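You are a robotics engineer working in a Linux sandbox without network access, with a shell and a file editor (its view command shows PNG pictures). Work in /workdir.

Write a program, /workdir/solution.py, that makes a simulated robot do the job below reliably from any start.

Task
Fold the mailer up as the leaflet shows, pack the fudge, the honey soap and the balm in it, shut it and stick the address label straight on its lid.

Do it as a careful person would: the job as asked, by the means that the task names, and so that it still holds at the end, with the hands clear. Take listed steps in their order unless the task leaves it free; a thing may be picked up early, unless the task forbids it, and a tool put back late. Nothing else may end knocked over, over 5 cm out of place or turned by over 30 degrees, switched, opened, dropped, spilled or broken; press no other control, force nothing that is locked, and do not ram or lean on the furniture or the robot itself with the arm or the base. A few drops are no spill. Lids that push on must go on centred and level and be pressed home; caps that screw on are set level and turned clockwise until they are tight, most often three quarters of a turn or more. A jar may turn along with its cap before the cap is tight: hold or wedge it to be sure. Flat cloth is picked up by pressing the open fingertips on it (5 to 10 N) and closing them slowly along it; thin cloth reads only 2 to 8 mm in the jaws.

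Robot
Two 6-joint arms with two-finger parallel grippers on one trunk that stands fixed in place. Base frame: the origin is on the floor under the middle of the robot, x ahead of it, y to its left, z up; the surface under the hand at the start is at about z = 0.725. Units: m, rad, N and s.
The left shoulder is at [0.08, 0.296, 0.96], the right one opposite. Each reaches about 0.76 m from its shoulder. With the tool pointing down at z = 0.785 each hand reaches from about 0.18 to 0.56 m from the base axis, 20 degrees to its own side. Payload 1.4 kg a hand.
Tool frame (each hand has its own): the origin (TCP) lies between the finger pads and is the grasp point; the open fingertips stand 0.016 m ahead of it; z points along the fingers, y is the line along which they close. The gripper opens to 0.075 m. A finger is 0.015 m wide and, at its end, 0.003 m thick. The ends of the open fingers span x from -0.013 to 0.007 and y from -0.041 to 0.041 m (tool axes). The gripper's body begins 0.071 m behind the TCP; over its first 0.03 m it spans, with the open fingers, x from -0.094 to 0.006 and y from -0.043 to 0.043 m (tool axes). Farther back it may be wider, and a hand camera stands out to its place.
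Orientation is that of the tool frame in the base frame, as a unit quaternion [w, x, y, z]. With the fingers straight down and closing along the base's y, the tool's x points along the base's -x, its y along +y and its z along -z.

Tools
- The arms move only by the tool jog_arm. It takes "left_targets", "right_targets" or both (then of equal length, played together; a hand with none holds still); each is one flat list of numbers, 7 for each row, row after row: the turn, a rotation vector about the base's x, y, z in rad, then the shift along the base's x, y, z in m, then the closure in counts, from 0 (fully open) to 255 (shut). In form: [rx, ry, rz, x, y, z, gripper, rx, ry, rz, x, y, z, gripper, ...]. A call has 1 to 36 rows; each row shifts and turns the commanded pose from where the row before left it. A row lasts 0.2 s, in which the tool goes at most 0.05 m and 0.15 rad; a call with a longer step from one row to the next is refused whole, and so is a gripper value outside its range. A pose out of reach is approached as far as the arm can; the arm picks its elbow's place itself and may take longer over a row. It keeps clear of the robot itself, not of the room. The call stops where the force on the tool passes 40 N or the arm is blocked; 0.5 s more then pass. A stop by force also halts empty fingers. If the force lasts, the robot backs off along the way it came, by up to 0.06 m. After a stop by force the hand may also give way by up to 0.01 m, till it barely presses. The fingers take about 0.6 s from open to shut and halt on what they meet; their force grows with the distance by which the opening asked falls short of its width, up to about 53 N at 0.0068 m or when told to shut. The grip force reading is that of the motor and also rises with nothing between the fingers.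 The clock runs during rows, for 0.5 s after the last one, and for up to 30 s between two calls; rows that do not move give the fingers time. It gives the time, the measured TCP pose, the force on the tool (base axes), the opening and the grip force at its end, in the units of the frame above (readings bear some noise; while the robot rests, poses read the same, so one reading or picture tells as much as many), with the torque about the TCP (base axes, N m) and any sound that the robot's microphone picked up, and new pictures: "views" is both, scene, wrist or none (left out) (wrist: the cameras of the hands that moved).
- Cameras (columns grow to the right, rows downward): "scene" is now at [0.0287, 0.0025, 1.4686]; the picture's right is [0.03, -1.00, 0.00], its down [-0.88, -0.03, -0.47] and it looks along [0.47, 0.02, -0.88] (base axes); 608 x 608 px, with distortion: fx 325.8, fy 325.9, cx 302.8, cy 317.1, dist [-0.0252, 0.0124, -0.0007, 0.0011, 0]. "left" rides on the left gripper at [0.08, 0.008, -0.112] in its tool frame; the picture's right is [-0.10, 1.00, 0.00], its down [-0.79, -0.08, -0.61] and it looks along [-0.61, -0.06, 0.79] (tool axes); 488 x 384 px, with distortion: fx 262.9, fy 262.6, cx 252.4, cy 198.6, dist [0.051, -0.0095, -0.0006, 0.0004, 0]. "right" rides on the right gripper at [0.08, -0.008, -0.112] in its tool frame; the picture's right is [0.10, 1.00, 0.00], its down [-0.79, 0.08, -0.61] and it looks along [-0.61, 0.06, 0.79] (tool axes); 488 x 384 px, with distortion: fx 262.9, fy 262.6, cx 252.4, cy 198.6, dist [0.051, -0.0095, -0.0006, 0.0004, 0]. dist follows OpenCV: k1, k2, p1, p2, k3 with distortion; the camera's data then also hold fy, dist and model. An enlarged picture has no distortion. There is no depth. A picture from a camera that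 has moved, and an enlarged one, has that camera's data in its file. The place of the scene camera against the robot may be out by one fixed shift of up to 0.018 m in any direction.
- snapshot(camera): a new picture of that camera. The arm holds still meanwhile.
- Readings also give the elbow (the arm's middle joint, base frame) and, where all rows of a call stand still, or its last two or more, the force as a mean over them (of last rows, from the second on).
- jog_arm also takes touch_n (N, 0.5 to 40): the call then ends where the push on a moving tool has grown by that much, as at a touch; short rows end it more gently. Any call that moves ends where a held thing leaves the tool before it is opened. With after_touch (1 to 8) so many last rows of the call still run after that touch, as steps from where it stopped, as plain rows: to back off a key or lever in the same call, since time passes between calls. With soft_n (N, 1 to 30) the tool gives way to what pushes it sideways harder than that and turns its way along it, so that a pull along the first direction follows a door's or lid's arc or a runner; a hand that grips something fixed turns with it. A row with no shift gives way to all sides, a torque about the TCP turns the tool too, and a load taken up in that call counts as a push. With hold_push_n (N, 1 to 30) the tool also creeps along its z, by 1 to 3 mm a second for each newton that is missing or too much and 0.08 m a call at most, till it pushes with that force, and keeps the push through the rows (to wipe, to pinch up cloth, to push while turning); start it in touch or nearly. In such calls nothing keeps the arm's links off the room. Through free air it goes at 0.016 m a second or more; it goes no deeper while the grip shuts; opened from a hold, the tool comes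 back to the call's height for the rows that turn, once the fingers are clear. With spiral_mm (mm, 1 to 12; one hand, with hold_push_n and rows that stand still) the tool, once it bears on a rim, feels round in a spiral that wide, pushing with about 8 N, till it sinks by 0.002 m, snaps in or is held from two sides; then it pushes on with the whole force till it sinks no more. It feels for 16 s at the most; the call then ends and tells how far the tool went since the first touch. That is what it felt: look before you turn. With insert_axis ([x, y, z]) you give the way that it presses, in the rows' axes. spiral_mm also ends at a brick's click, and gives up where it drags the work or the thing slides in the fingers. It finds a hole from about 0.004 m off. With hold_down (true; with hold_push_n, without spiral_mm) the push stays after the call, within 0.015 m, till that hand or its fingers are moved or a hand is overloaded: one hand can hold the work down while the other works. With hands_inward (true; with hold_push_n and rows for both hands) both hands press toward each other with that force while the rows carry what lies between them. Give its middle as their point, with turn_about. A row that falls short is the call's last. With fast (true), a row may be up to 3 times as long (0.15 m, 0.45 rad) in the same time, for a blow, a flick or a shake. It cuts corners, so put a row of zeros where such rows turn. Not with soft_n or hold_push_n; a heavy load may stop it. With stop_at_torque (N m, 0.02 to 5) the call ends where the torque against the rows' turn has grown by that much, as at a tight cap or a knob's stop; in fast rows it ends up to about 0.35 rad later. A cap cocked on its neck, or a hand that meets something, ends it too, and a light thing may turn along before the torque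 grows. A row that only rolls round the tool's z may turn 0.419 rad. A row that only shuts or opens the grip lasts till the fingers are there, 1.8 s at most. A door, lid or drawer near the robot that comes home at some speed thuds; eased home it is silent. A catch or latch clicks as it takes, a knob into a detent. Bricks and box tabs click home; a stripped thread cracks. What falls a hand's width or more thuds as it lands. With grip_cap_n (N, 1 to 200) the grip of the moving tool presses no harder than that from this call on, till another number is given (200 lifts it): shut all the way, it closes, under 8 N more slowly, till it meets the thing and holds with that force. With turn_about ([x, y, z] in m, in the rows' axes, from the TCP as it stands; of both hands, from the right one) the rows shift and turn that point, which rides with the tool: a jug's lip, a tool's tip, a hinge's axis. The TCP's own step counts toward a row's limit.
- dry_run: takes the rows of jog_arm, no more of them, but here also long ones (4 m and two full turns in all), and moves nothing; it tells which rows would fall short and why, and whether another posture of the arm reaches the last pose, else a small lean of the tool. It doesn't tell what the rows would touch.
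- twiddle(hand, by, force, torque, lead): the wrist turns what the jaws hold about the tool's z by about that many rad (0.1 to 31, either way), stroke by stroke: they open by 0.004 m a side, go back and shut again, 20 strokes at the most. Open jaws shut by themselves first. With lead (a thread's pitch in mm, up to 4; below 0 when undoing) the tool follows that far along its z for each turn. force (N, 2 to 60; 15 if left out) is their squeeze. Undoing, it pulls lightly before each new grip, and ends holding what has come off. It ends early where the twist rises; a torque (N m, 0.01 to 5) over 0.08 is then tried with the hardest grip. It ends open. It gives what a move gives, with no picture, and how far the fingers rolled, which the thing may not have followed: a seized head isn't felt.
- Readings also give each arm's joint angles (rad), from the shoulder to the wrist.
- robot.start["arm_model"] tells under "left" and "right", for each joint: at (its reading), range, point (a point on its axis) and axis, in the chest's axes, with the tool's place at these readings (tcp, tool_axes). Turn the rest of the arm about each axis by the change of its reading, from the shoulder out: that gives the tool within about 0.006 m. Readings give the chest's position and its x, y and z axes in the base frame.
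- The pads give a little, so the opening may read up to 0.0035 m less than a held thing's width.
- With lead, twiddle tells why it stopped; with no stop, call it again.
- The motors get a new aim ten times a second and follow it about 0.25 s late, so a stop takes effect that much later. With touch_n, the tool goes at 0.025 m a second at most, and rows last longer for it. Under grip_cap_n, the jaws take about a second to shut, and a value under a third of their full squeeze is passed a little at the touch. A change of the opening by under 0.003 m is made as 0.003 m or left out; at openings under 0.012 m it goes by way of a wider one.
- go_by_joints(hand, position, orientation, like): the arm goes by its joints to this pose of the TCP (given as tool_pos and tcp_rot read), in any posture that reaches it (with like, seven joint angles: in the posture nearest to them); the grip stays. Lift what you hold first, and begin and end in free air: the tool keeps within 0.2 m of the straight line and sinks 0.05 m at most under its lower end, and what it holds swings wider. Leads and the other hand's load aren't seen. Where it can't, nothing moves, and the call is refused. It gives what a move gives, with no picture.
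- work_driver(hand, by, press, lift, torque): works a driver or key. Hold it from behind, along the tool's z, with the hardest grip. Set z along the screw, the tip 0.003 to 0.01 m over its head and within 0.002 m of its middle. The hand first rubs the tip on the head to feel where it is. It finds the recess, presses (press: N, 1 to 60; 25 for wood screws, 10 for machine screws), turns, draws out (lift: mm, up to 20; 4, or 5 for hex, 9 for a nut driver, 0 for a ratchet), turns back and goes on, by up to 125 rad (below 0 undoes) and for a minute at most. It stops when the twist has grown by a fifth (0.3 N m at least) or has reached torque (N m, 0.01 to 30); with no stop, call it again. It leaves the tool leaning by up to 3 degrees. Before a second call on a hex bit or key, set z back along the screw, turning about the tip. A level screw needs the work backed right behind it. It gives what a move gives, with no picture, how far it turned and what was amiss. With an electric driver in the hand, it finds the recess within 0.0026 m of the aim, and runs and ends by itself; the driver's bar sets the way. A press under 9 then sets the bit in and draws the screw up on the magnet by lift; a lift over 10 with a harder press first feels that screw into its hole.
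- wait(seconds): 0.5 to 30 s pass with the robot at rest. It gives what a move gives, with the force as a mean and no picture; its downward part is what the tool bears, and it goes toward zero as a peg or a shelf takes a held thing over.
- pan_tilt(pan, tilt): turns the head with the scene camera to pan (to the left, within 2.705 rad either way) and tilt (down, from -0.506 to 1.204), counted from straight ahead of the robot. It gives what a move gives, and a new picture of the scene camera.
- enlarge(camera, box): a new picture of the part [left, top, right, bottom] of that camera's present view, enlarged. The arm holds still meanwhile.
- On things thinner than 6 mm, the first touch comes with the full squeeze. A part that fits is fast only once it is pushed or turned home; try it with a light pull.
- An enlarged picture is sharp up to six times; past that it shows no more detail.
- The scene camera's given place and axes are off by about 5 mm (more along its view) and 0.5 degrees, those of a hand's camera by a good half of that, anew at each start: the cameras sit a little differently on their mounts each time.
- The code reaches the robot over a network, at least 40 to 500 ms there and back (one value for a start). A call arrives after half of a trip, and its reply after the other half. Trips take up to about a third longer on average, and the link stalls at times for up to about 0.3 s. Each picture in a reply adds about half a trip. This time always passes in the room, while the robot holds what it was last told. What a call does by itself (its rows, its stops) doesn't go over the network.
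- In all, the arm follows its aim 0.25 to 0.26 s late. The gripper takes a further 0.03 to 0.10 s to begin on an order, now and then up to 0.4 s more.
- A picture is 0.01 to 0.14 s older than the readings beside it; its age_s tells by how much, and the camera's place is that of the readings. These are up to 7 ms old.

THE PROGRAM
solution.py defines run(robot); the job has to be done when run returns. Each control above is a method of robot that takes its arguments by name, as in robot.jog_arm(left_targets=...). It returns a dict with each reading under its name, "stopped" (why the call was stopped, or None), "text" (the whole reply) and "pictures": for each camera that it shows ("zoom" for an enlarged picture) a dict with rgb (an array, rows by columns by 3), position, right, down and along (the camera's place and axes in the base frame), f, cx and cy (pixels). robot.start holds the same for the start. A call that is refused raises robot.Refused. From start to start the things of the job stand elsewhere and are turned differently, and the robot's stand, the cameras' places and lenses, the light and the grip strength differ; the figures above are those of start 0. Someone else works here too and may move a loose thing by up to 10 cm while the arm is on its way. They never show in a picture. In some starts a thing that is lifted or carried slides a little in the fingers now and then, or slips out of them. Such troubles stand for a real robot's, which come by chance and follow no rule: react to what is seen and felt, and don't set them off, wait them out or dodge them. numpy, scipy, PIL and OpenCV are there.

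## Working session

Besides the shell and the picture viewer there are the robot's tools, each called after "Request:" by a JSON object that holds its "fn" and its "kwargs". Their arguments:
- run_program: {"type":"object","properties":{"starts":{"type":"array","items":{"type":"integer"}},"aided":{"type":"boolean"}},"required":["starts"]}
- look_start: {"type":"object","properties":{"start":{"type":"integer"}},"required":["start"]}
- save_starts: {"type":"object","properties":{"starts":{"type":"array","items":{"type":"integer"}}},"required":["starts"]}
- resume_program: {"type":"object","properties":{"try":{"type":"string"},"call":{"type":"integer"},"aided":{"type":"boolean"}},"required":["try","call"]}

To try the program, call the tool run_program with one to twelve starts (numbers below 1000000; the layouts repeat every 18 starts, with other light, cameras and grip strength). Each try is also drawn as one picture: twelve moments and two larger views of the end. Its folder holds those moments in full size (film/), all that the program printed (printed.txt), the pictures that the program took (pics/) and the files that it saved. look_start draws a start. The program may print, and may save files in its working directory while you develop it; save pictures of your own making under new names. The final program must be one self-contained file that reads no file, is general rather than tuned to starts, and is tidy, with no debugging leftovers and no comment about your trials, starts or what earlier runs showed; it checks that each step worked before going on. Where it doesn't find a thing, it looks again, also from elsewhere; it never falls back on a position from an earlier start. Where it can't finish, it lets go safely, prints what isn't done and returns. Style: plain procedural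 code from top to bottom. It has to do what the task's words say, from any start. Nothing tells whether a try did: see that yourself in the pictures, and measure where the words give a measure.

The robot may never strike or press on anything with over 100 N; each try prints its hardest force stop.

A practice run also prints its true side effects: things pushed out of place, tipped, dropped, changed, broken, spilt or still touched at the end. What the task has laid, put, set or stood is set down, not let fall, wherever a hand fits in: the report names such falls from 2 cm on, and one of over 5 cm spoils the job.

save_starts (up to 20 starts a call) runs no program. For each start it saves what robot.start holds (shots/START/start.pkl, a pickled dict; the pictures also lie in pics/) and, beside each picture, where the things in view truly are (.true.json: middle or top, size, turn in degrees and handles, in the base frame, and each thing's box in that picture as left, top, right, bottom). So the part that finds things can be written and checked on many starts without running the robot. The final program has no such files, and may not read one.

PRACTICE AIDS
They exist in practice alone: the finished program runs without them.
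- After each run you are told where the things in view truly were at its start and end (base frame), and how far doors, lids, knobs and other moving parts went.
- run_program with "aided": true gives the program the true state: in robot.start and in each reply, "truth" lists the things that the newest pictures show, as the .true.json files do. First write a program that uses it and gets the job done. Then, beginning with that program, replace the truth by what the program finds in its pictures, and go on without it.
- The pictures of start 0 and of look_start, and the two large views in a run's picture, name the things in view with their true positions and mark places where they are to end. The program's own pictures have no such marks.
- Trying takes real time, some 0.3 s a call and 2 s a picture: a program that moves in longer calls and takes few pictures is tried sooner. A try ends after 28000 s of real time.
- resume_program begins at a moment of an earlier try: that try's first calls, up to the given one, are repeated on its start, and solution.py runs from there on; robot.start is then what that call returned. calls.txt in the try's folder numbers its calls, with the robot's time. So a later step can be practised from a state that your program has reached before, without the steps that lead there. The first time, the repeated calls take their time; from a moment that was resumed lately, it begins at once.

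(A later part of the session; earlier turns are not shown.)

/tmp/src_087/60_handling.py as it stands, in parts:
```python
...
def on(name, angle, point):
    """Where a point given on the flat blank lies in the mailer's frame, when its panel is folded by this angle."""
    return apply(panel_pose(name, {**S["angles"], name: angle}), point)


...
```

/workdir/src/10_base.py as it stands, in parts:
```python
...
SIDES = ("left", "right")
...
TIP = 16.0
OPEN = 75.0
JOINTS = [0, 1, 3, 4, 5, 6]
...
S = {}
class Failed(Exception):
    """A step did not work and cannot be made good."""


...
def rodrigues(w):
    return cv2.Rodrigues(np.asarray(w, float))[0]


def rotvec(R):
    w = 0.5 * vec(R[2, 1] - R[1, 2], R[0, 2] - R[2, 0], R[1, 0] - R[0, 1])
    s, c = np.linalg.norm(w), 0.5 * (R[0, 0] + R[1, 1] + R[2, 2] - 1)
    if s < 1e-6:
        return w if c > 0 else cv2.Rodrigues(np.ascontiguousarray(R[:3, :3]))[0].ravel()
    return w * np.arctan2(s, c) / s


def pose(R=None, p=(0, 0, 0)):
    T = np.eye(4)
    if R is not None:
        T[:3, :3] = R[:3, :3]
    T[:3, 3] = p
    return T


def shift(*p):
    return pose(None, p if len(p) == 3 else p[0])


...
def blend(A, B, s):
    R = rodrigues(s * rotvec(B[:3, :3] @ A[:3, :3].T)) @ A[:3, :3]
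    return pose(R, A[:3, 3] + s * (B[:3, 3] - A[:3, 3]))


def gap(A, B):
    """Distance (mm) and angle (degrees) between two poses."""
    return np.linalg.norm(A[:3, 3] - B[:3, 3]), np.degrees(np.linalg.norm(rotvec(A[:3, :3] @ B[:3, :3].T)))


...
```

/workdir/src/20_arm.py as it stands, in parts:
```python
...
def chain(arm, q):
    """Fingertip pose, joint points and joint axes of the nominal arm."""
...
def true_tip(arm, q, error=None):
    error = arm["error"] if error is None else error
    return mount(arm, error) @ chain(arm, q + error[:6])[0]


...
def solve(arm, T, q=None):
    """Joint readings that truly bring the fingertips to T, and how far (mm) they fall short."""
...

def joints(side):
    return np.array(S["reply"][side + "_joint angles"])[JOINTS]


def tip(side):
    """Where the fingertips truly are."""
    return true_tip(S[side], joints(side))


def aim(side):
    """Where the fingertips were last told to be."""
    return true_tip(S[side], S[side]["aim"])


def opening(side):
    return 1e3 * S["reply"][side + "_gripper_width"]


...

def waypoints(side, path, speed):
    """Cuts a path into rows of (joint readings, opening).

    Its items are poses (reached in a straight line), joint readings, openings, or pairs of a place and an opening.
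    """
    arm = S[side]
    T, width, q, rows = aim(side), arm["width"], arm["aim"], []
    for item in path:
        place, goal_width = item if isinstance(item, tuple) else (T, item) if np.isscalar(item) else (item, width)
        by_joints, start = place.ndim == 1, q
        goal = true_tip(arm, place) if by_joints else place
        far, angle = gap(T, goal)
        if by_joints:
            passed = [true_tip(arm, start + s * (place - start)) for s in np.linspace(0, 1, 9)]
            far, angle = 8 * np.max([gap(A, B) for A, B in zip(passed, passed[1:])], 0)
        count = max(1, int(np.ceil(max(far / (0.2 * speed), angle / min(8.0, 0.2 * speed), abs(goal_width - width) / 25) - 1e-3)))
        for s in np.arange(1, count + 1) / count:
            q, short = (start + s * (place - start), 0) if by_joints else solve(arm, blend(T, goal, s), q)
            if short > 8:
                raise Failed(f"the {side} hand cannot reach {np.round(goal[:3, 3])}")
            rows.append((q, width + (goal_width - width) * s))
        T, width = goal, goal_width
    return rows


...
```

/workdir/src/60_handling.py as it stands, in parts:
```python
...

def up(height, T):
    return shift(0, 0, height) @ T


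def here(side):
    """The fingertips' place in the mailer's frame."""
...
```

```bash
cd /workdir && ls dev/x11*.py >/dev/null; for f in x12 x13 y2 y3 y5; do echo "--- $f"; cut -c1-200 dev/$f.py | head -30; done; cut -c1-200 runs/093_start0/printed.txt | head -80
```

```text
--- x12
def peek(name, side, T, p, half=45):
    travel(side, T, OPEN, settle=2)
    v = snapshot(side); c = project(v, apply(S["box"], p))
    c = np.clip(c, half, (488 - half, 384 - half))
    wz(name, side, [int(x) for x in (*(c - half), *(c + half))])
def run(robot):
    restore(robot)
    B = S["box"]
    peek("a", "right", B @ hand((-20, -215, 25), 0, 10), (-20, -222, 2))
    peek("b", "right", B @ hand((-20, -235, 25), 80, 30), (-25, -224, 2))
    go("right", shift(0, 0, 100) @ aim("right"))
    peek("c", "right", B @ hand((15, -75, 28), 70, 20), (28, -87, 2))
    peek("d", "right", B @ hand((15, -85, 28), 30, 10), (28, -87, 2))
--- x13
def run(robot):
    robot = Counting(robot, 0)
    S.clear(); S.update(robot=robot, reply=robot.start, scene=np.eye(4))
    for side in SIDES: S[side] = read_arm(robot.start, side)
    move({side: [(park_pose(side), 0.0)] for side in SIDES}, speed=220)
    rng = np.random.default_rng(1); data = []
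    last = {s: S[s]["aim"] for s in SIDES}
    for k in range(45):
        goal = {}
        for s in SIDES:
            while True:
                g = SIGN[s]
                T = hand((rng.uniform(300, 480), g * rng.uniform(170, 330), rng.uniform(930, 980)), g * rng.uniform(-90, 30), rng.uniform(0, 45), g * rng.uniform(-70, 20))
                q = posture(s, T)
                if q is not None and apply(T, (0, 0, -200))[1] * g > 150: break
            goal[s] = [q]
        move(goal, speed=220, settle=1)
        data.append({s: (last[s], S[s]["aim"], joints(s), force(s)) for s in SIDES})
        last = {s: S[s]["aim"] for s in SIDES}
    pickle.dump((data, {s: S[s] for s in SIDES}), open("sag.pkl", "wb"))
--- y2
def run(robot):
    robot = Counting(robot, 0)
    begin(robot)
    for s in SIDES: calibrate(s)
    show(); truth(); mark("cal")
    drag(shift(345, -15, TABLE) @ turn(Z, 3), {s: hand((30, SIGN[s] * 125, CARD), 0) for s in SIDES})
    park(*SIDES)
    print(look_at_mailer()); show(); truth(); mark("p1")
    def pusher(v, w):
        return S["box"] @ hand((186, v, w), 0, 5, -15)
    hold("right", S["box"] @ hand((140, 35, CARD), 40, 32), 22)
    travel({"left": pusher(143, 70)}, 0.0)
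    go("left", pusher(143, 6), settle=1); st("above", "left", "right"); mark("above")
    bear_down("left", pusher(143, 0), 3)
    st("down", "left", "right"); wz("d0", "left")
    w = apply(inv(S["box"]), aim("left")[:3, 3])[2]
    for k, (v, rise) in enumerate(((136, 1), (128, 2), (121, 3), (114, 4), (114, 6), (114, 8), (114, 10), (114, 12), (114, 16), (112, 24))):
        go("left", pusher(v, w + rise), speed=30, settle=1); st((v, rise), "left"); wz("e%d" % k, "left")
--- y3
def run(robot):
    restore(robot)
    for s in SIDES: S[s]["lost"] = False
    shove("fudge", (470, 440), 60); park("left")
    bend_wing(); mark("wing")
    if S["angles"]["left wing"] < 20: return
    lift_lid(); mark("lid")
    raise_back_wall(); mark("back")
    drag(shift(405, 10, TABLE), {s: hand((-5, SIGN[s] * 125, CARD), -SIGN[s] * 90, 14) for s in SIDES}); park(*SIDES)
    print(look_at_mailer()); show(); mark("p2")
    raise_front_wall(); mark("front")
--- y5
def run(robot):
    restore(robot)
    hold_by_rim("left")
    shut_lid("right")
    park(*SIDES); truth(); pause(10); truth(); mark("shut")
    photo("done")
  SEEN  [430.6  12.2] 1.2 {'left wing': 30, 'back': 90, 'lid': -25, 'front': 90, 'right front ear': 90, 'right back ear': 90, 'left front ear': 90, 'left back ear': 90, 'left outer': 90, 'left top': 9
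T 407  box[410, 14, 726],-89,0 Lw=27 Lt=87
    fudge [ 48.6 426.3   9. ] 59 0    soap [-21.9 353.8   9. ] -56 0    balm [ 98.5 279.2   9. ] -6 0
   ('gripped', 47.9) L [ 48.8 426.1   6.6] aim[ 48.6 426.3   7. ] F[0.4 0.7 0.5] T 413  box[410, 14, 726],-89,0 B=89 F=90 Li=92 Lw=27 Lo=90 Lt=87 L=-24
   detour left (0, 70, 120) (0, 1) 24 21
   above L [  2.5 -47.6  43.4] aim[  5.7 -49.   43. ] F[-1.8  1.1  0.1] T 418  box[410, 14, 726],-89,0 B=89 F=90 Li=92 Lo=90 Lt=87 L=-24 Ri=87 Ro=90 Rt=92
   ('down', 47.9) L [  3.1 -49.1  15.6] aim[  6.2 -49.8  16.4] F[-1.3  1.3  0. ] T 420  box[410, 14, 726],-89,0 B=89 F=90 Li=92 Lo=90 Lt=87 L=-24 Ri=87 Ro=90 Rt=92
   detour left (0, 0, 60) (0.25,) 30 22
    fudge [ 10.3 -49.9  12. ] 1 0    soap [-21.3 353.9   9. ] -56 0    balm [ 99.  279.1   9. ] -6 0
   ('gripped', 44.8) L [-22.6 353.9   7.3] aim[-21.3 353.9   7. ] F[0.  0.4 0.4] T 431  box[410, 14, 726],-89,0 B=89 F=90 Li=92 Lw=27 Lo=90 Lt=87 L=-24 Ri=87 T=-1
   detour left (-70, 0, 60) (0.5,) 26 22
   above L [ 2.3  4.2 39.2] aim[ 3.6  3.4 38.2] F[-2.   2.4  0.7] T 436  box[410, 14, 726],-89,0 B=89 F=90 Li=92 Lw=27 Lo=90 Lt=87 L=-24 Ri=87 Ro=90 Rt=92
   ('down', 44.8) L [ 2.2  4.8 12.3] aim[ 4.2  3.9 11.1] F[ 0.8 -0.1  1.7] T 438  box[410, 14, 726],-89,0 B=89 F=90 Li=92 Lw=27 Lo=90 Lt=87 L=-24 Ri=87 Ro=90 Rt=92
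   detour left (0, 0, 60) (0.25,) 30 22
    fudge [ 10.  -51.5  12. ] 1 0    soap [ 2.4  4.7 12. ] 1 0    balm [ 99.2 279.4   9. ] -6 0
   ('gripped', 47.9) L [ 99.7 279.3   8.6] aim[ 99.2 279.4   7. ] F[-0.1 -0.4  1.7] T 449  box[410, 13, 726],-88,0 B=89 F=90 Li=92 Lw=27 Lo=90 Lt=87 L=-24 T=-1
   detour left (0, 70, 60) (0, 1) 24 22
   above L [ 3.1 56.6 40. ] aim[ 3.  56.7 38.4] F[-0.1  0.1  1.2] T 454  box[410, 13, 726],-88,0 B=89 F=90 Li=92 Lw=27 Lo=90 Lt=87 L=-24 Ri=87 Ro=90 Rt=92
   ('down', 47.9) L [ 2.7 55.6 12.4] aim[ 2.8 56.7 10.3] F[0.1 0.2 1.7] T 456  box[410, 13, 726],-88,0 B=89 F=90 Li=92 Lw=27 Lo=90 Lt=87 L=-24 Ri=87 Ro=90 Rt=92
   ('slid', 47.9) L [ 3.2 48.8 10.5] aim[ 3.1 50.6  9.9] F[ 4.3 -1.7  1.7] T 458  box[410, 13, 726],-88,0 B=89 F=90 Li=92 Lw=27 Lo=90 Lt=87 L=-24 Ri=87 Ro=90 Rt=92
   detour left (-70, 0, 0) (0, 1) 30 22
    fudge [ 10.  -51.5  12. ] 1 0    soap [ 2.4  4.7 12. ] 1 0    balm [ 4.6 52.7 12. ] -4 0
MARK packed call 464 t 667.2
   wall L [-34.5  90.5  41.2] aim[-47.3  97.1  33.6] F[-1.8  0.9 13.3] T 470  box[410, 12, 726],-88,0 B=89 F=90 Li=93 Lw=27 Lo=90 Lt=88 L=-24 Ri=87 Ro=90 Rt=92
  SEEN  [430.7  10.6] 1.5 {'left wing': 31, 'back': 90, 'lid': -25, 'front': 90, 'right front ear': 90, 'right back ear': 90, 'left front ear': 90, 'left back ear': 90, 'left outer': 90, 'left top': 9
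8.9
   around R [113.2 -34.2 194.5] aim[115.3 -35.  192.8] F[-2.6 -1.2 -0.2] T 473  box[410, 12, 726],-88,0 B=89 F=90 Li=93 Lw=27 Lo=90 Lt=88 L=-24 Ri=87 T=-1
   pinched R [112.2 -33.7 194. ] aim[115.3 -35.  192.8] F[-1.4 -0.9  0.9] T 475  box[411, 12, 726],-88,0 B=88 F=90 Li=93 Lw=27 Lo=90 Lt=88 L=-30 Ri=87 T=41
   45 R [ 98.2 -33.6 198.5] aim[ 96.2 -36.2 194.8] F[5.  2.1 3.4] T 477  box[411, 12, 726],-88,0 B=89 F=90 Li=93 Lw=27 Lo=90 Lt=88 L=-25 Rt=92 T=42
   65 R [ 85.4 -33.9 192.7] aim[ 80.3 -38.2 186. ] F[3.5 2.8 1.9] T 479  box[411, 12, 726],-88,0 B=89 F=90 Li=93 Lw=27 Lo=90 Lt=88 L=-24 Rt=92 T=63
   88 R [ 77.7 -35.5 180.7] aim[ 73.8 -38.9 170.8] F[-0.6  0.6  4.7] T 481  box[411, 12, 726],-88,0 B=89 F=90 Li=93 Lw=27 Lo=90 Lt=88 L=-26 Rt=92 T=86
   [SHORT] 482 right row 4 (row 4: the arm would meet the other arm; short by 0.006 m and 0.0 rad)
   open R [ 58.8 -32.3 183.1] aim[ 58.8 -32.3 183.1] F[2.6 0.8 0.3] T 483  box[411, 12, 726],-88,0 B=90 F=90 Li=93 Lw=27 Lo=90 Lt=88 L=-18 Rt=92 T=61
   90 R [ 42.9 -32.8 176.8] aim[ 38.4 -35.  168.8] F[3.2 1.3 1. ] T 485  box[411, 12, 726],-88,0 B=90 F=90 Li=93 Lw=27 Lo=90 Lt=88 L=-14 Rt=92 T=68
   104 R [ 40.5 -32.9 167.1] aim[ 30.8 -37.4 150.2] F[ 1.4 -0.9  6.2] T 487  box[411, 12, 726],-88,0 B=90 F=90 Li=93 Lw=27 Lo=90 Lt=88 L=-16 Rt=92 T=86
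   116 R [ 35.4 -32.9 151. ] aim[ 25.1 -39.9 131.8] F[ 0.2 -0.8  6.8] T 489  box[411, 12, 726],-88,0 B=90 F=90 Li=93 Lw=27 Lo=90 Lt=88 L=-14 Rt=92 T=117
   124 R [ 35.6 -35.2 141.3] aim[ 25.5 -42.1 123. ] F[-1.4 -0.4  5.9] T 491  box[411, 12, 726],-88,0 F=90 Li=93 Lw=27 Lo=90 Lt=88 L=-13 Ri=87 Rt=92 T=133
  SEEN  [431.7  10.3] 1.5 {'left wing': 31, 'back': 90, 'lid': -20, 'front': 90, 'right front ear': 90, 'right back ear': 90, 'left front ear': 90, 'left back ear': 90, 'left outer': 90, 'left top': 9
T 497  box[411, 12, 726],-88,0 B=90 F=90 Li=93 Lw=27 Lo=90 Lt=88 L=-22 Ri=87 Ro=90 Rt=92
    fudge [ 10.  -51.1  12. ] 0 0    soap [ 2.6  5.1 12. ] 0 0    balm [ 4.9 53.1 12. ] -5 0
   [SHORT] 508 left  row 2 (row 2: the arm would meet the robot's body; short by 0.005 m and 0.017 rad)
   wall L [-34.3  90.3  41.9] aim[-35.1  89.7  39.1] F[-5.3  3.2 14.2] T 512  box[365, 43, 726],-89,0 B=90 F=90 Li=95 Lw=27 Lo=90 Lt=86 L=-22 Ri=87 Ro=90 Rt=92
  SEEN  [386.5  41.2] 0.8 {'left wing': 31, 'back': 90, 'lid': -20, 'front': 90, 'right front ear': 90, 'right back ear': 90, 'left front ear': 90, 'left back ear': 90, 'left outer': 90, 'left top': 9
8.9
   behind R [ 119.7 -128.4   98.7] aim[ 120.4 -129.3   97.9] F[-2.2 -0.4  0.7] T 515  box[365, 43, 726],-89,0 B=90 F=90 Li=95 Lw=27 Lo=90 Lt=86 L=-21 Rw=2 Ro=90 Rt=92
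   (15, 25, 38, 8) R [  88.7 -137.4  110.4] aim[  84.9 -135.9  112.6] F[ 4.1 -1.  -0.2] T 517  box[365, 42, 726],-90,0 B=91 F=90 Li=95 Lw=27 Lo=90 Lt=86 Ri=87 Rw=11 Ro=90 Rt=92
56.0
   (40, 25, 35, 12) R [  63.8 -130.2  116.2] aim[  60.4 -126.1  119.1] F[ 4.2 -1.5 -1.3] T 519  box[365, 42, 727],-90,0 B=91 F=90 Li=95 Lw=27 Lo=90 Lt=86 Ri=87 Rw=30 Ro=90 Rt=92
56.0
   (65, 25, 30, 12) R [  55.5 -117.2  117.5] aim[  48.6 -109.8  122.1] F[ 3.6 -2.2 -1.2] T 521  box[365, 42, 727],-90,0 F=90 Li=95 Lw=27 Lo=90 Lt=86 L=-2 Ri=87 Rw=53 Ro=90 Rt=92
55.9
   (90, 22, 20, 10) R [ 43.8 -91.6 122.9] aim[ 42.4 -88.5 124.6] F[-0.8 -2.2  1.6] T 523  box[365, 42, 726],-90,0 F=90 Li=94 Lw=27 Lo=90 Lt=86 L=-13 Ri=87 Rw=96 Ro=90 Rt=92
56.0
   (112, 14, 12, 8, 11) R [ 52.5 -74.1 121. ] aim[ 52.8 -72.6 121. ] F[-1.6 -1.3  2. ] T 525  box[365, 42, 726],-90,0 F=90 Li=94 Lo=90 Lt=86 L=-16 Ri=87 Rw=113 Ro=90 Rt=92 T=79
56.0
   (130, 8, 6, 6, 3) R [ 57.6 -59.7 119. ] aim[ 56.9 -58.5 119.1] F[-2.5 -1.7  2. ] T 527  box[365, 42, 726],-90,0 F=90 Li=94 Lo=90 Lt=86 L=-17 Ri=87 Rw=131 Ro=90 Rt=92 T=79
41.0
   (145, 5, 6, 5) R [ 58.8 -50.1 120.2] aim[ 59.7 -49.  118.9] F[-2.6 -1.   1.1] T 529  box[365, 42, 726],-90,0 B=90 F=90 Li=94 Lo=90 Lt=86 L=-17 Ri=87 Rw=144 Rt=92 T=79
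30.200000000000003
   (158, 5, 6, 5) R [ 65.3 -44.9 117.8] aim[ 65.4 -43.7 116.5] F[-2.7 -2.1  2.6] T 531  box[365, 42, 726],-90,0 B=90 F=90 Li=94 Lo=90 Lt=86 L=-18 Ri=87 Rw=157 Rt=92 T=79
23.400000000000002
   (162, 5, 6, 5) R [ 63.7 -43.2 117.1] aim[ 66.1 -42.5 116.1] F[-1.2 -1.2 -0.2] T 533  box[365, 42, 726],-90,0 B=90 F=90 Li=94 Lo=90 Lt=86 L=-17 Ri=87 Rw=160 Rt=92 T=79
19.599999999999998
  SEEN  [387.3  40.4] -0.0 {'left wing': 32, 'back': 90, 'lid': -18, 'front': 90, 'right front ear': 90, 'right back ear': 90, 'left front ear': 90, 'left back ear': 90, 'left outer': 90, 'left top': 
T 539  box[366, 42, 726],-90,0 B=90 F=90 Li=94 Lw=27 Lo=90 Lt=86 L=-18 Ri=87 Rt=92 T=79
    fudge [  8.8 -51.3  12. ] 1 0    soap [ 2.2  4.6 12. ] 1 0    balm [ 4.8 52.7 12. ] -4 0
   wall R [-34.9 -90.   40.2] aim[-45.2 -95.4  33. ] F[-2.9 -2.  14.4] T 554  box[376, -17, 726],-90,0 B=90 F=90 Li=95 Lt=85 L=-17 Ri=88 Rw=94 Ro=90 Rt=92 T=79
  SEEN  [397.2 -19. ] -0.2 {'left wing': 31, 'back': 90, 'lid': -18, 'front': 90, 'right front ear': 90, 'right back ear': 90, 'left front ear': 90, 'left back ear': 90, 'left outer': 90, 'left top': 
9.1
   behind L [116.4 127.5 102.7] aim[118.7 129.3 101. ] F[-3.7  0.5  1. ] T 557  box[376, -17, 726],-90,0 B=90 F=90 Lw=27 Lo=90 Lt=85 L=-17 Ri=88 Rw=94 Ro=90 Rt=92
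   (15, 25, 38, 8) L [ 83.9 135.6 113.6] aim[ 83.8 136.7 113.2] F[ 3.2  0.4 -0.9] T 559  box[376, -17, 726],-90,0 B=90 F=90 Li=95 Lw=31 Lo=90 Lt=85 Ri=88 Rw=94 Ro=90 Rt=92
56.0
   (40, 25, 35, 12) L [ 63.1 127.7 117.2] aim[ 61.5 128.5 117.4] F[ 3.8  0.1 -0.4] T 561  box[376, -17, 726],-90,0 B=90 F=90 Li=95 Lw=47 Lo=90 Lt=85 Ri=88 Rw=94 Ro=90 Rt=92
56.0
   (65, 25, 30, 12) L [ 54.1 117.  118.1] aim[ 48.5 114.3 119. ] F[ 0.5  0.9 -0.4] T 563  box[376, -17, 726],-90,0 F=90 Li=95 Lw=63 Lo=90 Lt=85 L=-8 Ri=88 Rw=94 Ro=90 Rt=92
55.9
   (90, 22, 20, 10) L [ 43.3  94.5 119.2] aim[ 41.8  92.6 120.5] F[-0.8  1.3  1.6] T 565  box[376, -17, 727],-90,0 F=90 Li=95 Lw=93 Lo=90 Lt=85 L=-12 Ri=88 Rw=94 Ro=90 Rt=92
56.0
   (112, 14, 12, 8, 11) L [ 51.4  74.6 119.5] aim[ 50.6  73.4 120.6] F[-2.4  1.8  2.1] T 567  box[376, -17, 727],-90,0 F=90 Li=95 Lw=111 Lo=90 Lt=85 L=-15 Ri=88 Ro=90 Rt=92 T=79
56.0
```

```bash
cd /workdir && cp -r src /tmp/src_095 && python - <<'E'
import re
p='src/20_arm.py'; s=open(p).read()
a=s.index('def joints(side):'); b=s.index('def tip(side):')
s=s[:a]+'''def joints(side):
    return np.array(S["reply"][side + "_joint angles"])[JOINTS] if S["robot"] else S[side]["aim"]


'''+s[b:]
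a=s.index('def waypoints(')
s=s[:a]+'''def place_and_width(item, place, width):
    """A path's items are poses (reached in a straight line), joint readings, openings, or pairs of a place and an opening."""
    return item if isinstance(item, tuple) else (place, item) if np.isscalar(item) else (item, width)


def waypoints(side, path, speed):
    """Cuts a path into rows of joint readings and opening, beginning with the present ones."""
    arm = S[side]
    T, width, q = aim(side), arm["width"], arm["aim"]
    rows = [np.r_[q, width]]
    for item in path:
        place, goal_width = place_and_width(item, T, width)
        by_joints, start = place.ndim == 1, q
        goal = true_tip(arm, place) if by_joints else place
        far, angle = gap(T, goal)
        if by_joints:
            passed = [true_tip(arm, start + s * (place - start)) for s in np.linspace(0, 1, 9)]
            far, angle = 8 * np.max([gap(A, B) for A, B in zip(passed, passed[1:])], 0)
        count = max(1, int(np.ceil(max(far / (0.2 * speed), angle / min(8.0, 0.2 * speed), abs(goal_width - width) / 25) - 1e-3)))
        for s in np.arange(1, count + 1) / count:
            q, short = (start + s * (place - start), 0) if by_joints else solve(arm, blend(T, goal, s), q)
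            expect(short < 8, f"the {side} hand cannot reach {np.round(goal[:3, 3])}")
            rows.append(np.r_[q, width + (goal_width - width) * s])
        T, width = goal, goal_width
    return np.array(rows)


def targets(side, rows):
    """The robot's relative rows for these joint readings and openings."""
    arm, flat = S[side], []
    for row in rows:
        T = chain(arm, row[:6])[0] @ shift(0, 0, -TIP)
        w, d = rotvec(T[:3, :3] @ arm["sent"][:3, :3].T), (T[:3, 3] - arm["sent"][:3, 3]) / 1e3
        w, d = w * min(1, 0.149 / (np.linalg.norm(w) + 1e-9)), d * min(1, 0.0498 / (np.linalg.norm(d) + 1e-9))
        arm["sent"] = pose(rodrigues(w) @ arm["sent"][:3, :3], arm["sent"][:3, 3] + 1e3 * d)
        arm["aim"], arm["width"] = row[:6], row[6]
        flat += [*map(float, w), *map(float, d), float(np.clip(255 * (1 - row[6] / OPEN), 0, 255))]
    return flat


def move(paths, speed=150.0, settle=0, **options):
    """Plays a path for one hand or both ({side: path}); the shorter one is stretched to end with the other.

    A call that is cut short leaves the robot's command where the hand is. Where that came only from easing a pinch, the rest is played on.
    """
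    if not S["robot"]:
        return mime(paths)
    plans = {side: waypoints(side, paths.get(side, ()), speed) for side in SIDES}
    count = max(len(rows) for rows in plans.values()) - 1
    shares = np.r_[np.arange(1, count + 1) / count, np.ones(settle)]
    plans = {side: np.stack([np.interp(shares, np.linspace(0, 1, len(rows)), column) for column in rows.T], 1) for side, rows in plans.items()}
    moving, first, stops = list(paths), 0, 0
    while (left := len(shares) - first) > 0:
        size = int(np.ceil(left / np.ceil(left / 36)))
        reply = S["reply"] = S["robot"].jog_arm(**options, **{side + "_targets": targets(side, plans[side][first:first + size]) for side in moving})
        S["clicks"] += reply["text"].count("click")
        if reply["stopped"]:
            row = re.search(r"row (\\d+)", reply["stopped"])
            moving, size, stops = SIDES, int(row[1]) - 1 if row else size - 1, stops + 1
        if reply["stopped"] or any("out of reach" in key for key in reply):
            for side in moving:
                S[side].update(aim=joints(side), sent=chain(S[side], joints(side))[0] @ shift(0, 0, -TIP), lost=True)
        if reply["stopped"]:
            expect("left the tool" in reply["stopped"] and stops < 3 and not S["left"]["load"], reply["stopped"])
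        first += size


def go(side, *path, **options):
    move({side: path}, **options)


def pause(seconds):
    if S["robot"]:
        S["reply"] = S["robot"].wait(seconds=seconds)
'''
open(p,'w').write(s)

p='src/10_base.py'; s=open(p).read()
s=s.replace('''    """A step did not work and cannot be made good."""
''','''    """A step did not work."""


def expect(condition, complaint):
    if not condition:
        raise Failed(complaint)
''')
s+='''

def up(height, T):
    return shift(0, 0, height) @ T
'''
# keep helper order tidy
open(p,'w').write(s)
E
cat dev/o30.py; python dev/o30.py 094 2>&1 | cut -c1-220 | head -40
```

```text
exec(open('dev/off.py').read());DEBUG=1
import time
ims=[]
for f in sorted(glob.glob('runs/%s*/survey.pkl'%sys.argv[1])):
    o=pickle.load(open(f,'rb'));print(f[14:16])
    for v in o.values():
        if isinstance(v,dict) and 'rgb' in v: v['rgb']=v['rgb'].astype(np.float32)
    for n,k in(('fudge','fudge'),('soap','honey soap'),('balm','balm'),('label','address label')):
        P=o[k]@turn(Z,90*(n=='label'))
        for cam in('overview',k+' zoom',k+' wrist'):
            if cam not in o: continue
            T=spot_thing(o[cam],n)
            print('None' if T is None else '%s %.1f'%((inv(P)@T)[:2,3],wrap(heading(T)-heading(P),180)*(n!='balm')),end=' | ')
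        print()
    S['things']={};survey_table(o['overview']);v=o['overview']
    im=from_above(v,v['rgb'],shift(0,0,TABLE),*GRID).astype(np.uint8)[...,::-1].copy()
    px=lambda p:np.c_[(p[:,1]+700)/2,(p[:,0]-100)/2].astype(np.int32)
    cv2.polylines(im,[px(S['table'][:,0])],True,(0,0,255),2)
    for p in px(S['things'].get('leaflet',np.zeros((0,3)))): cv2.circle(im,tuple(map(int,p)),1,(255,0,0))
    ims.append(cv2.resize(im[::-1,::-1],(480,275),interpolation=cv2.INTER_AREA))
ims+=[0*ims[0]]*(-len(ims)%4)
cv2.imwrite('pics/m.png',np.vstack([np.hstack(ims[i:i+4]) for i in range(0,len(ims),4)]))
11
fudge [0.64, 0.64] [-3.2 -2. ] 1.0 | fudge [0.89, 0.88] [-0.2  0. ] 0.4 | fudge [0.88, 0.79] [-5.6 -2.9] 0.1 | 
soap [0.8] [-1.6  2. ] -1.0 | soap [0.86] [ 0.8 -0.4] -0.1 | soap [0.22] None | 
balm [0.85, 0.31, 0.39] [-0.2  0.1] -0.0 | balm [0.8, 0.21, 0.23] [-0.6 -0.4] 0.0 | balm [0.82, 0.33, 0.32] [4.5 3.6] 0.0 | 
label [0.71, 0.49, 0.47] [1.6 1.2] -0.6 | label [0.9, 0.09] [0.5 0.5] -0.6 | label [0.61, 0.16, 0.32] [ 3.4 -1.4] 0.0 | 
4/
fudge [0.87, 0.87] [-2.  -2.1] -0.0 | fudge [0.99, 0.99] [-1.6  0. ] -0.6 | fudge [0.56, 0.44] [-6.9 -2.5] -3.0 | 
soap [0.79] [3.3 0.6] -1.0 | soap [0.9] [ 0.  -1.3] -0.4 | soap [0.68] [5.2 0.7] -0.1 | 
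balm [0.89, 0.29, 0.37] [-0.1 -2.4] -0.0 | balm [0.8, 0.23, 0.23] [-0.8 -1.8] 0.0 | balm [0.68, 0.31, 0.14] [ 4.5 -2. ] -0.0 | 
label [0.76, 0.43, 0.48] [0.  0.2] -0.1 | label [0.95, 0.26, 0.93] [-0.5  0.3] -0.1 | label [0.68, 0.25, 0.33] [2.3 0. ] 0.5 | 
5/
fudge [0.66, 0.66] [3.7 1.6] -0.1 | fudge [0.88, 0.88] [-0.3 -0.3] -0.1 | fudge [0.74, 0.67, 0.84] [4.9 2.3] -0.4 | 
soap [0.62] [ 0.2 -1.7] -0.0 | soap [0.63] [0.4 0.3] -0.6 | soap [0.71] [-0.1 -4.2] -0.9 | 
balm [0.84, 0.35, 0.37] [ 0.8 -0.2] 0.0 | balm [0.94, 0.24, 0.23] [-0.1  0.1] -0.0 | balm [0.85, 0.47, 0.36] [3.5 1.1] -0.0 | 
label [0.83, 0.38, 0.34] [1.1 0.6] -0.4 | label [0.79] [0.4 0.5] -0.1 | label [0.74, 0.12, 0.4] [ 1.1 -0.3] -0.1 | 
6/
fudge [0.86, 0.87] [-3.2  0.7] 0.6 | fudge [0.99, 0.99] [-1.4 -1.1] 0.6 | fudge [0.35, 0.44] None | 
soap [0.82] [1.5 0.5] 1.6 | soap [0.93] [0.  1.7] 0.4 | soap [0.7, 0.06] [3.3 2. ] -0.2 | 
balm [0.78, 0.36, 0.34] [1.6 2.1] -0.0 | balm [0.24, 0.22, 0.19] None | balm [0.79, 0.1] [5.6 0.1] -0.0 | 
label [0.59, 0.43, 0.38] [1.5 4. ] 0.5 | label [0.8] [1.8 2.9] 0.5 | label [0.7, 0.06, 0.32] [2.7 1. ] 0.5 | 
7/
fudge [0.85, 0.85] [-1.  -0.5] 0.6 | fudge [0.99, 0.98] [ 1.7 -1.6] 0.6 | fudge [0.59, 0.23] [-6. -0.] 0.0 | 
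soap [0.78] [1.6 0.9] -0.4 | soap [0.87] [-1.2 -0.9] -0.1 | soap [0.74] [ 1.2 -0.1] 0.2 | 
balm [0.71, 0.26, 0.38] [ 0.4 -0.2] -0.0 | balm [0.63] [ 1.4 -0.1] -0.0 | balm [0.81, 0.34, 0.3] [ 0.5 -1.3] -0.0 | 
label [0.63, 0.42, 0.3] [ 4.1 -1.2] 1.4 | label [0.95] [ 2.4 -0.7] -0.1 | label [0.48, 0.27, 0.24] None | 
8/
fudge [0.7, 0.7] [-5.2  1.2] 1.4 | fudge [0.9, 0.91] [-1.5  2.4] -0.1 | fudge [0.62, 0.77, 0.26] [-10.4  -1. ] -1.0 | 
soap [0.78] [-1.8  3.8] -0.9 | soap [0.93] [0.3 2.3] -0.6 | soap [0.7] [-3.8  1.1] -0.6 | 
balm [0.8, 0.21, 0.24] [ 0.7 -1.8] -0.0 | balm [0.94] [-0.4 -2.1] -0.0 | balm [0.83, 0.29] [ 5.  -2.4] -0.0 | 
label [0.76, 0.53, 0.39] [0.  0.2] -0.1 | label [0.89, 0.12, 0.91] [-0.8 -1.3] -0.1 | label [0.65, 0.4, 0.28] [ 3.6 -4.4] 0.5 | 
9/
fudge [0.8, 0.8] [-2.1  1.3] -0.6 | fudge [0.92, 0.92, 0.93] [0.8 2.3] -0.6 | fudge [0.88, 0.79] [-6.   1.8] 0.0 | 
soap [0.68] [1.6 2.8] -0.5 | soap [0.64] [2.6 1.5] 0.1 | soap [0.72] [5. 6.] -0.5 | 
balm [0.89, 0.36, 0.38] [-2.2 -1.7] -0.0 | balm [0.83, 0.18, 0.27] [-2.1 -0.2] 0.0 | balm [0.72, 0.2] [ 0.5 -4.2] 0.0 | 
label [0.9, 0.35, 0.39] [-1.1  0.1] -0.1 | label [0.91, 0.12] [-1.1 -1.6] -0.1 | label [0.63, 0.34, 0.5] [ 2.1 -2.1] -0.4 | 
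```

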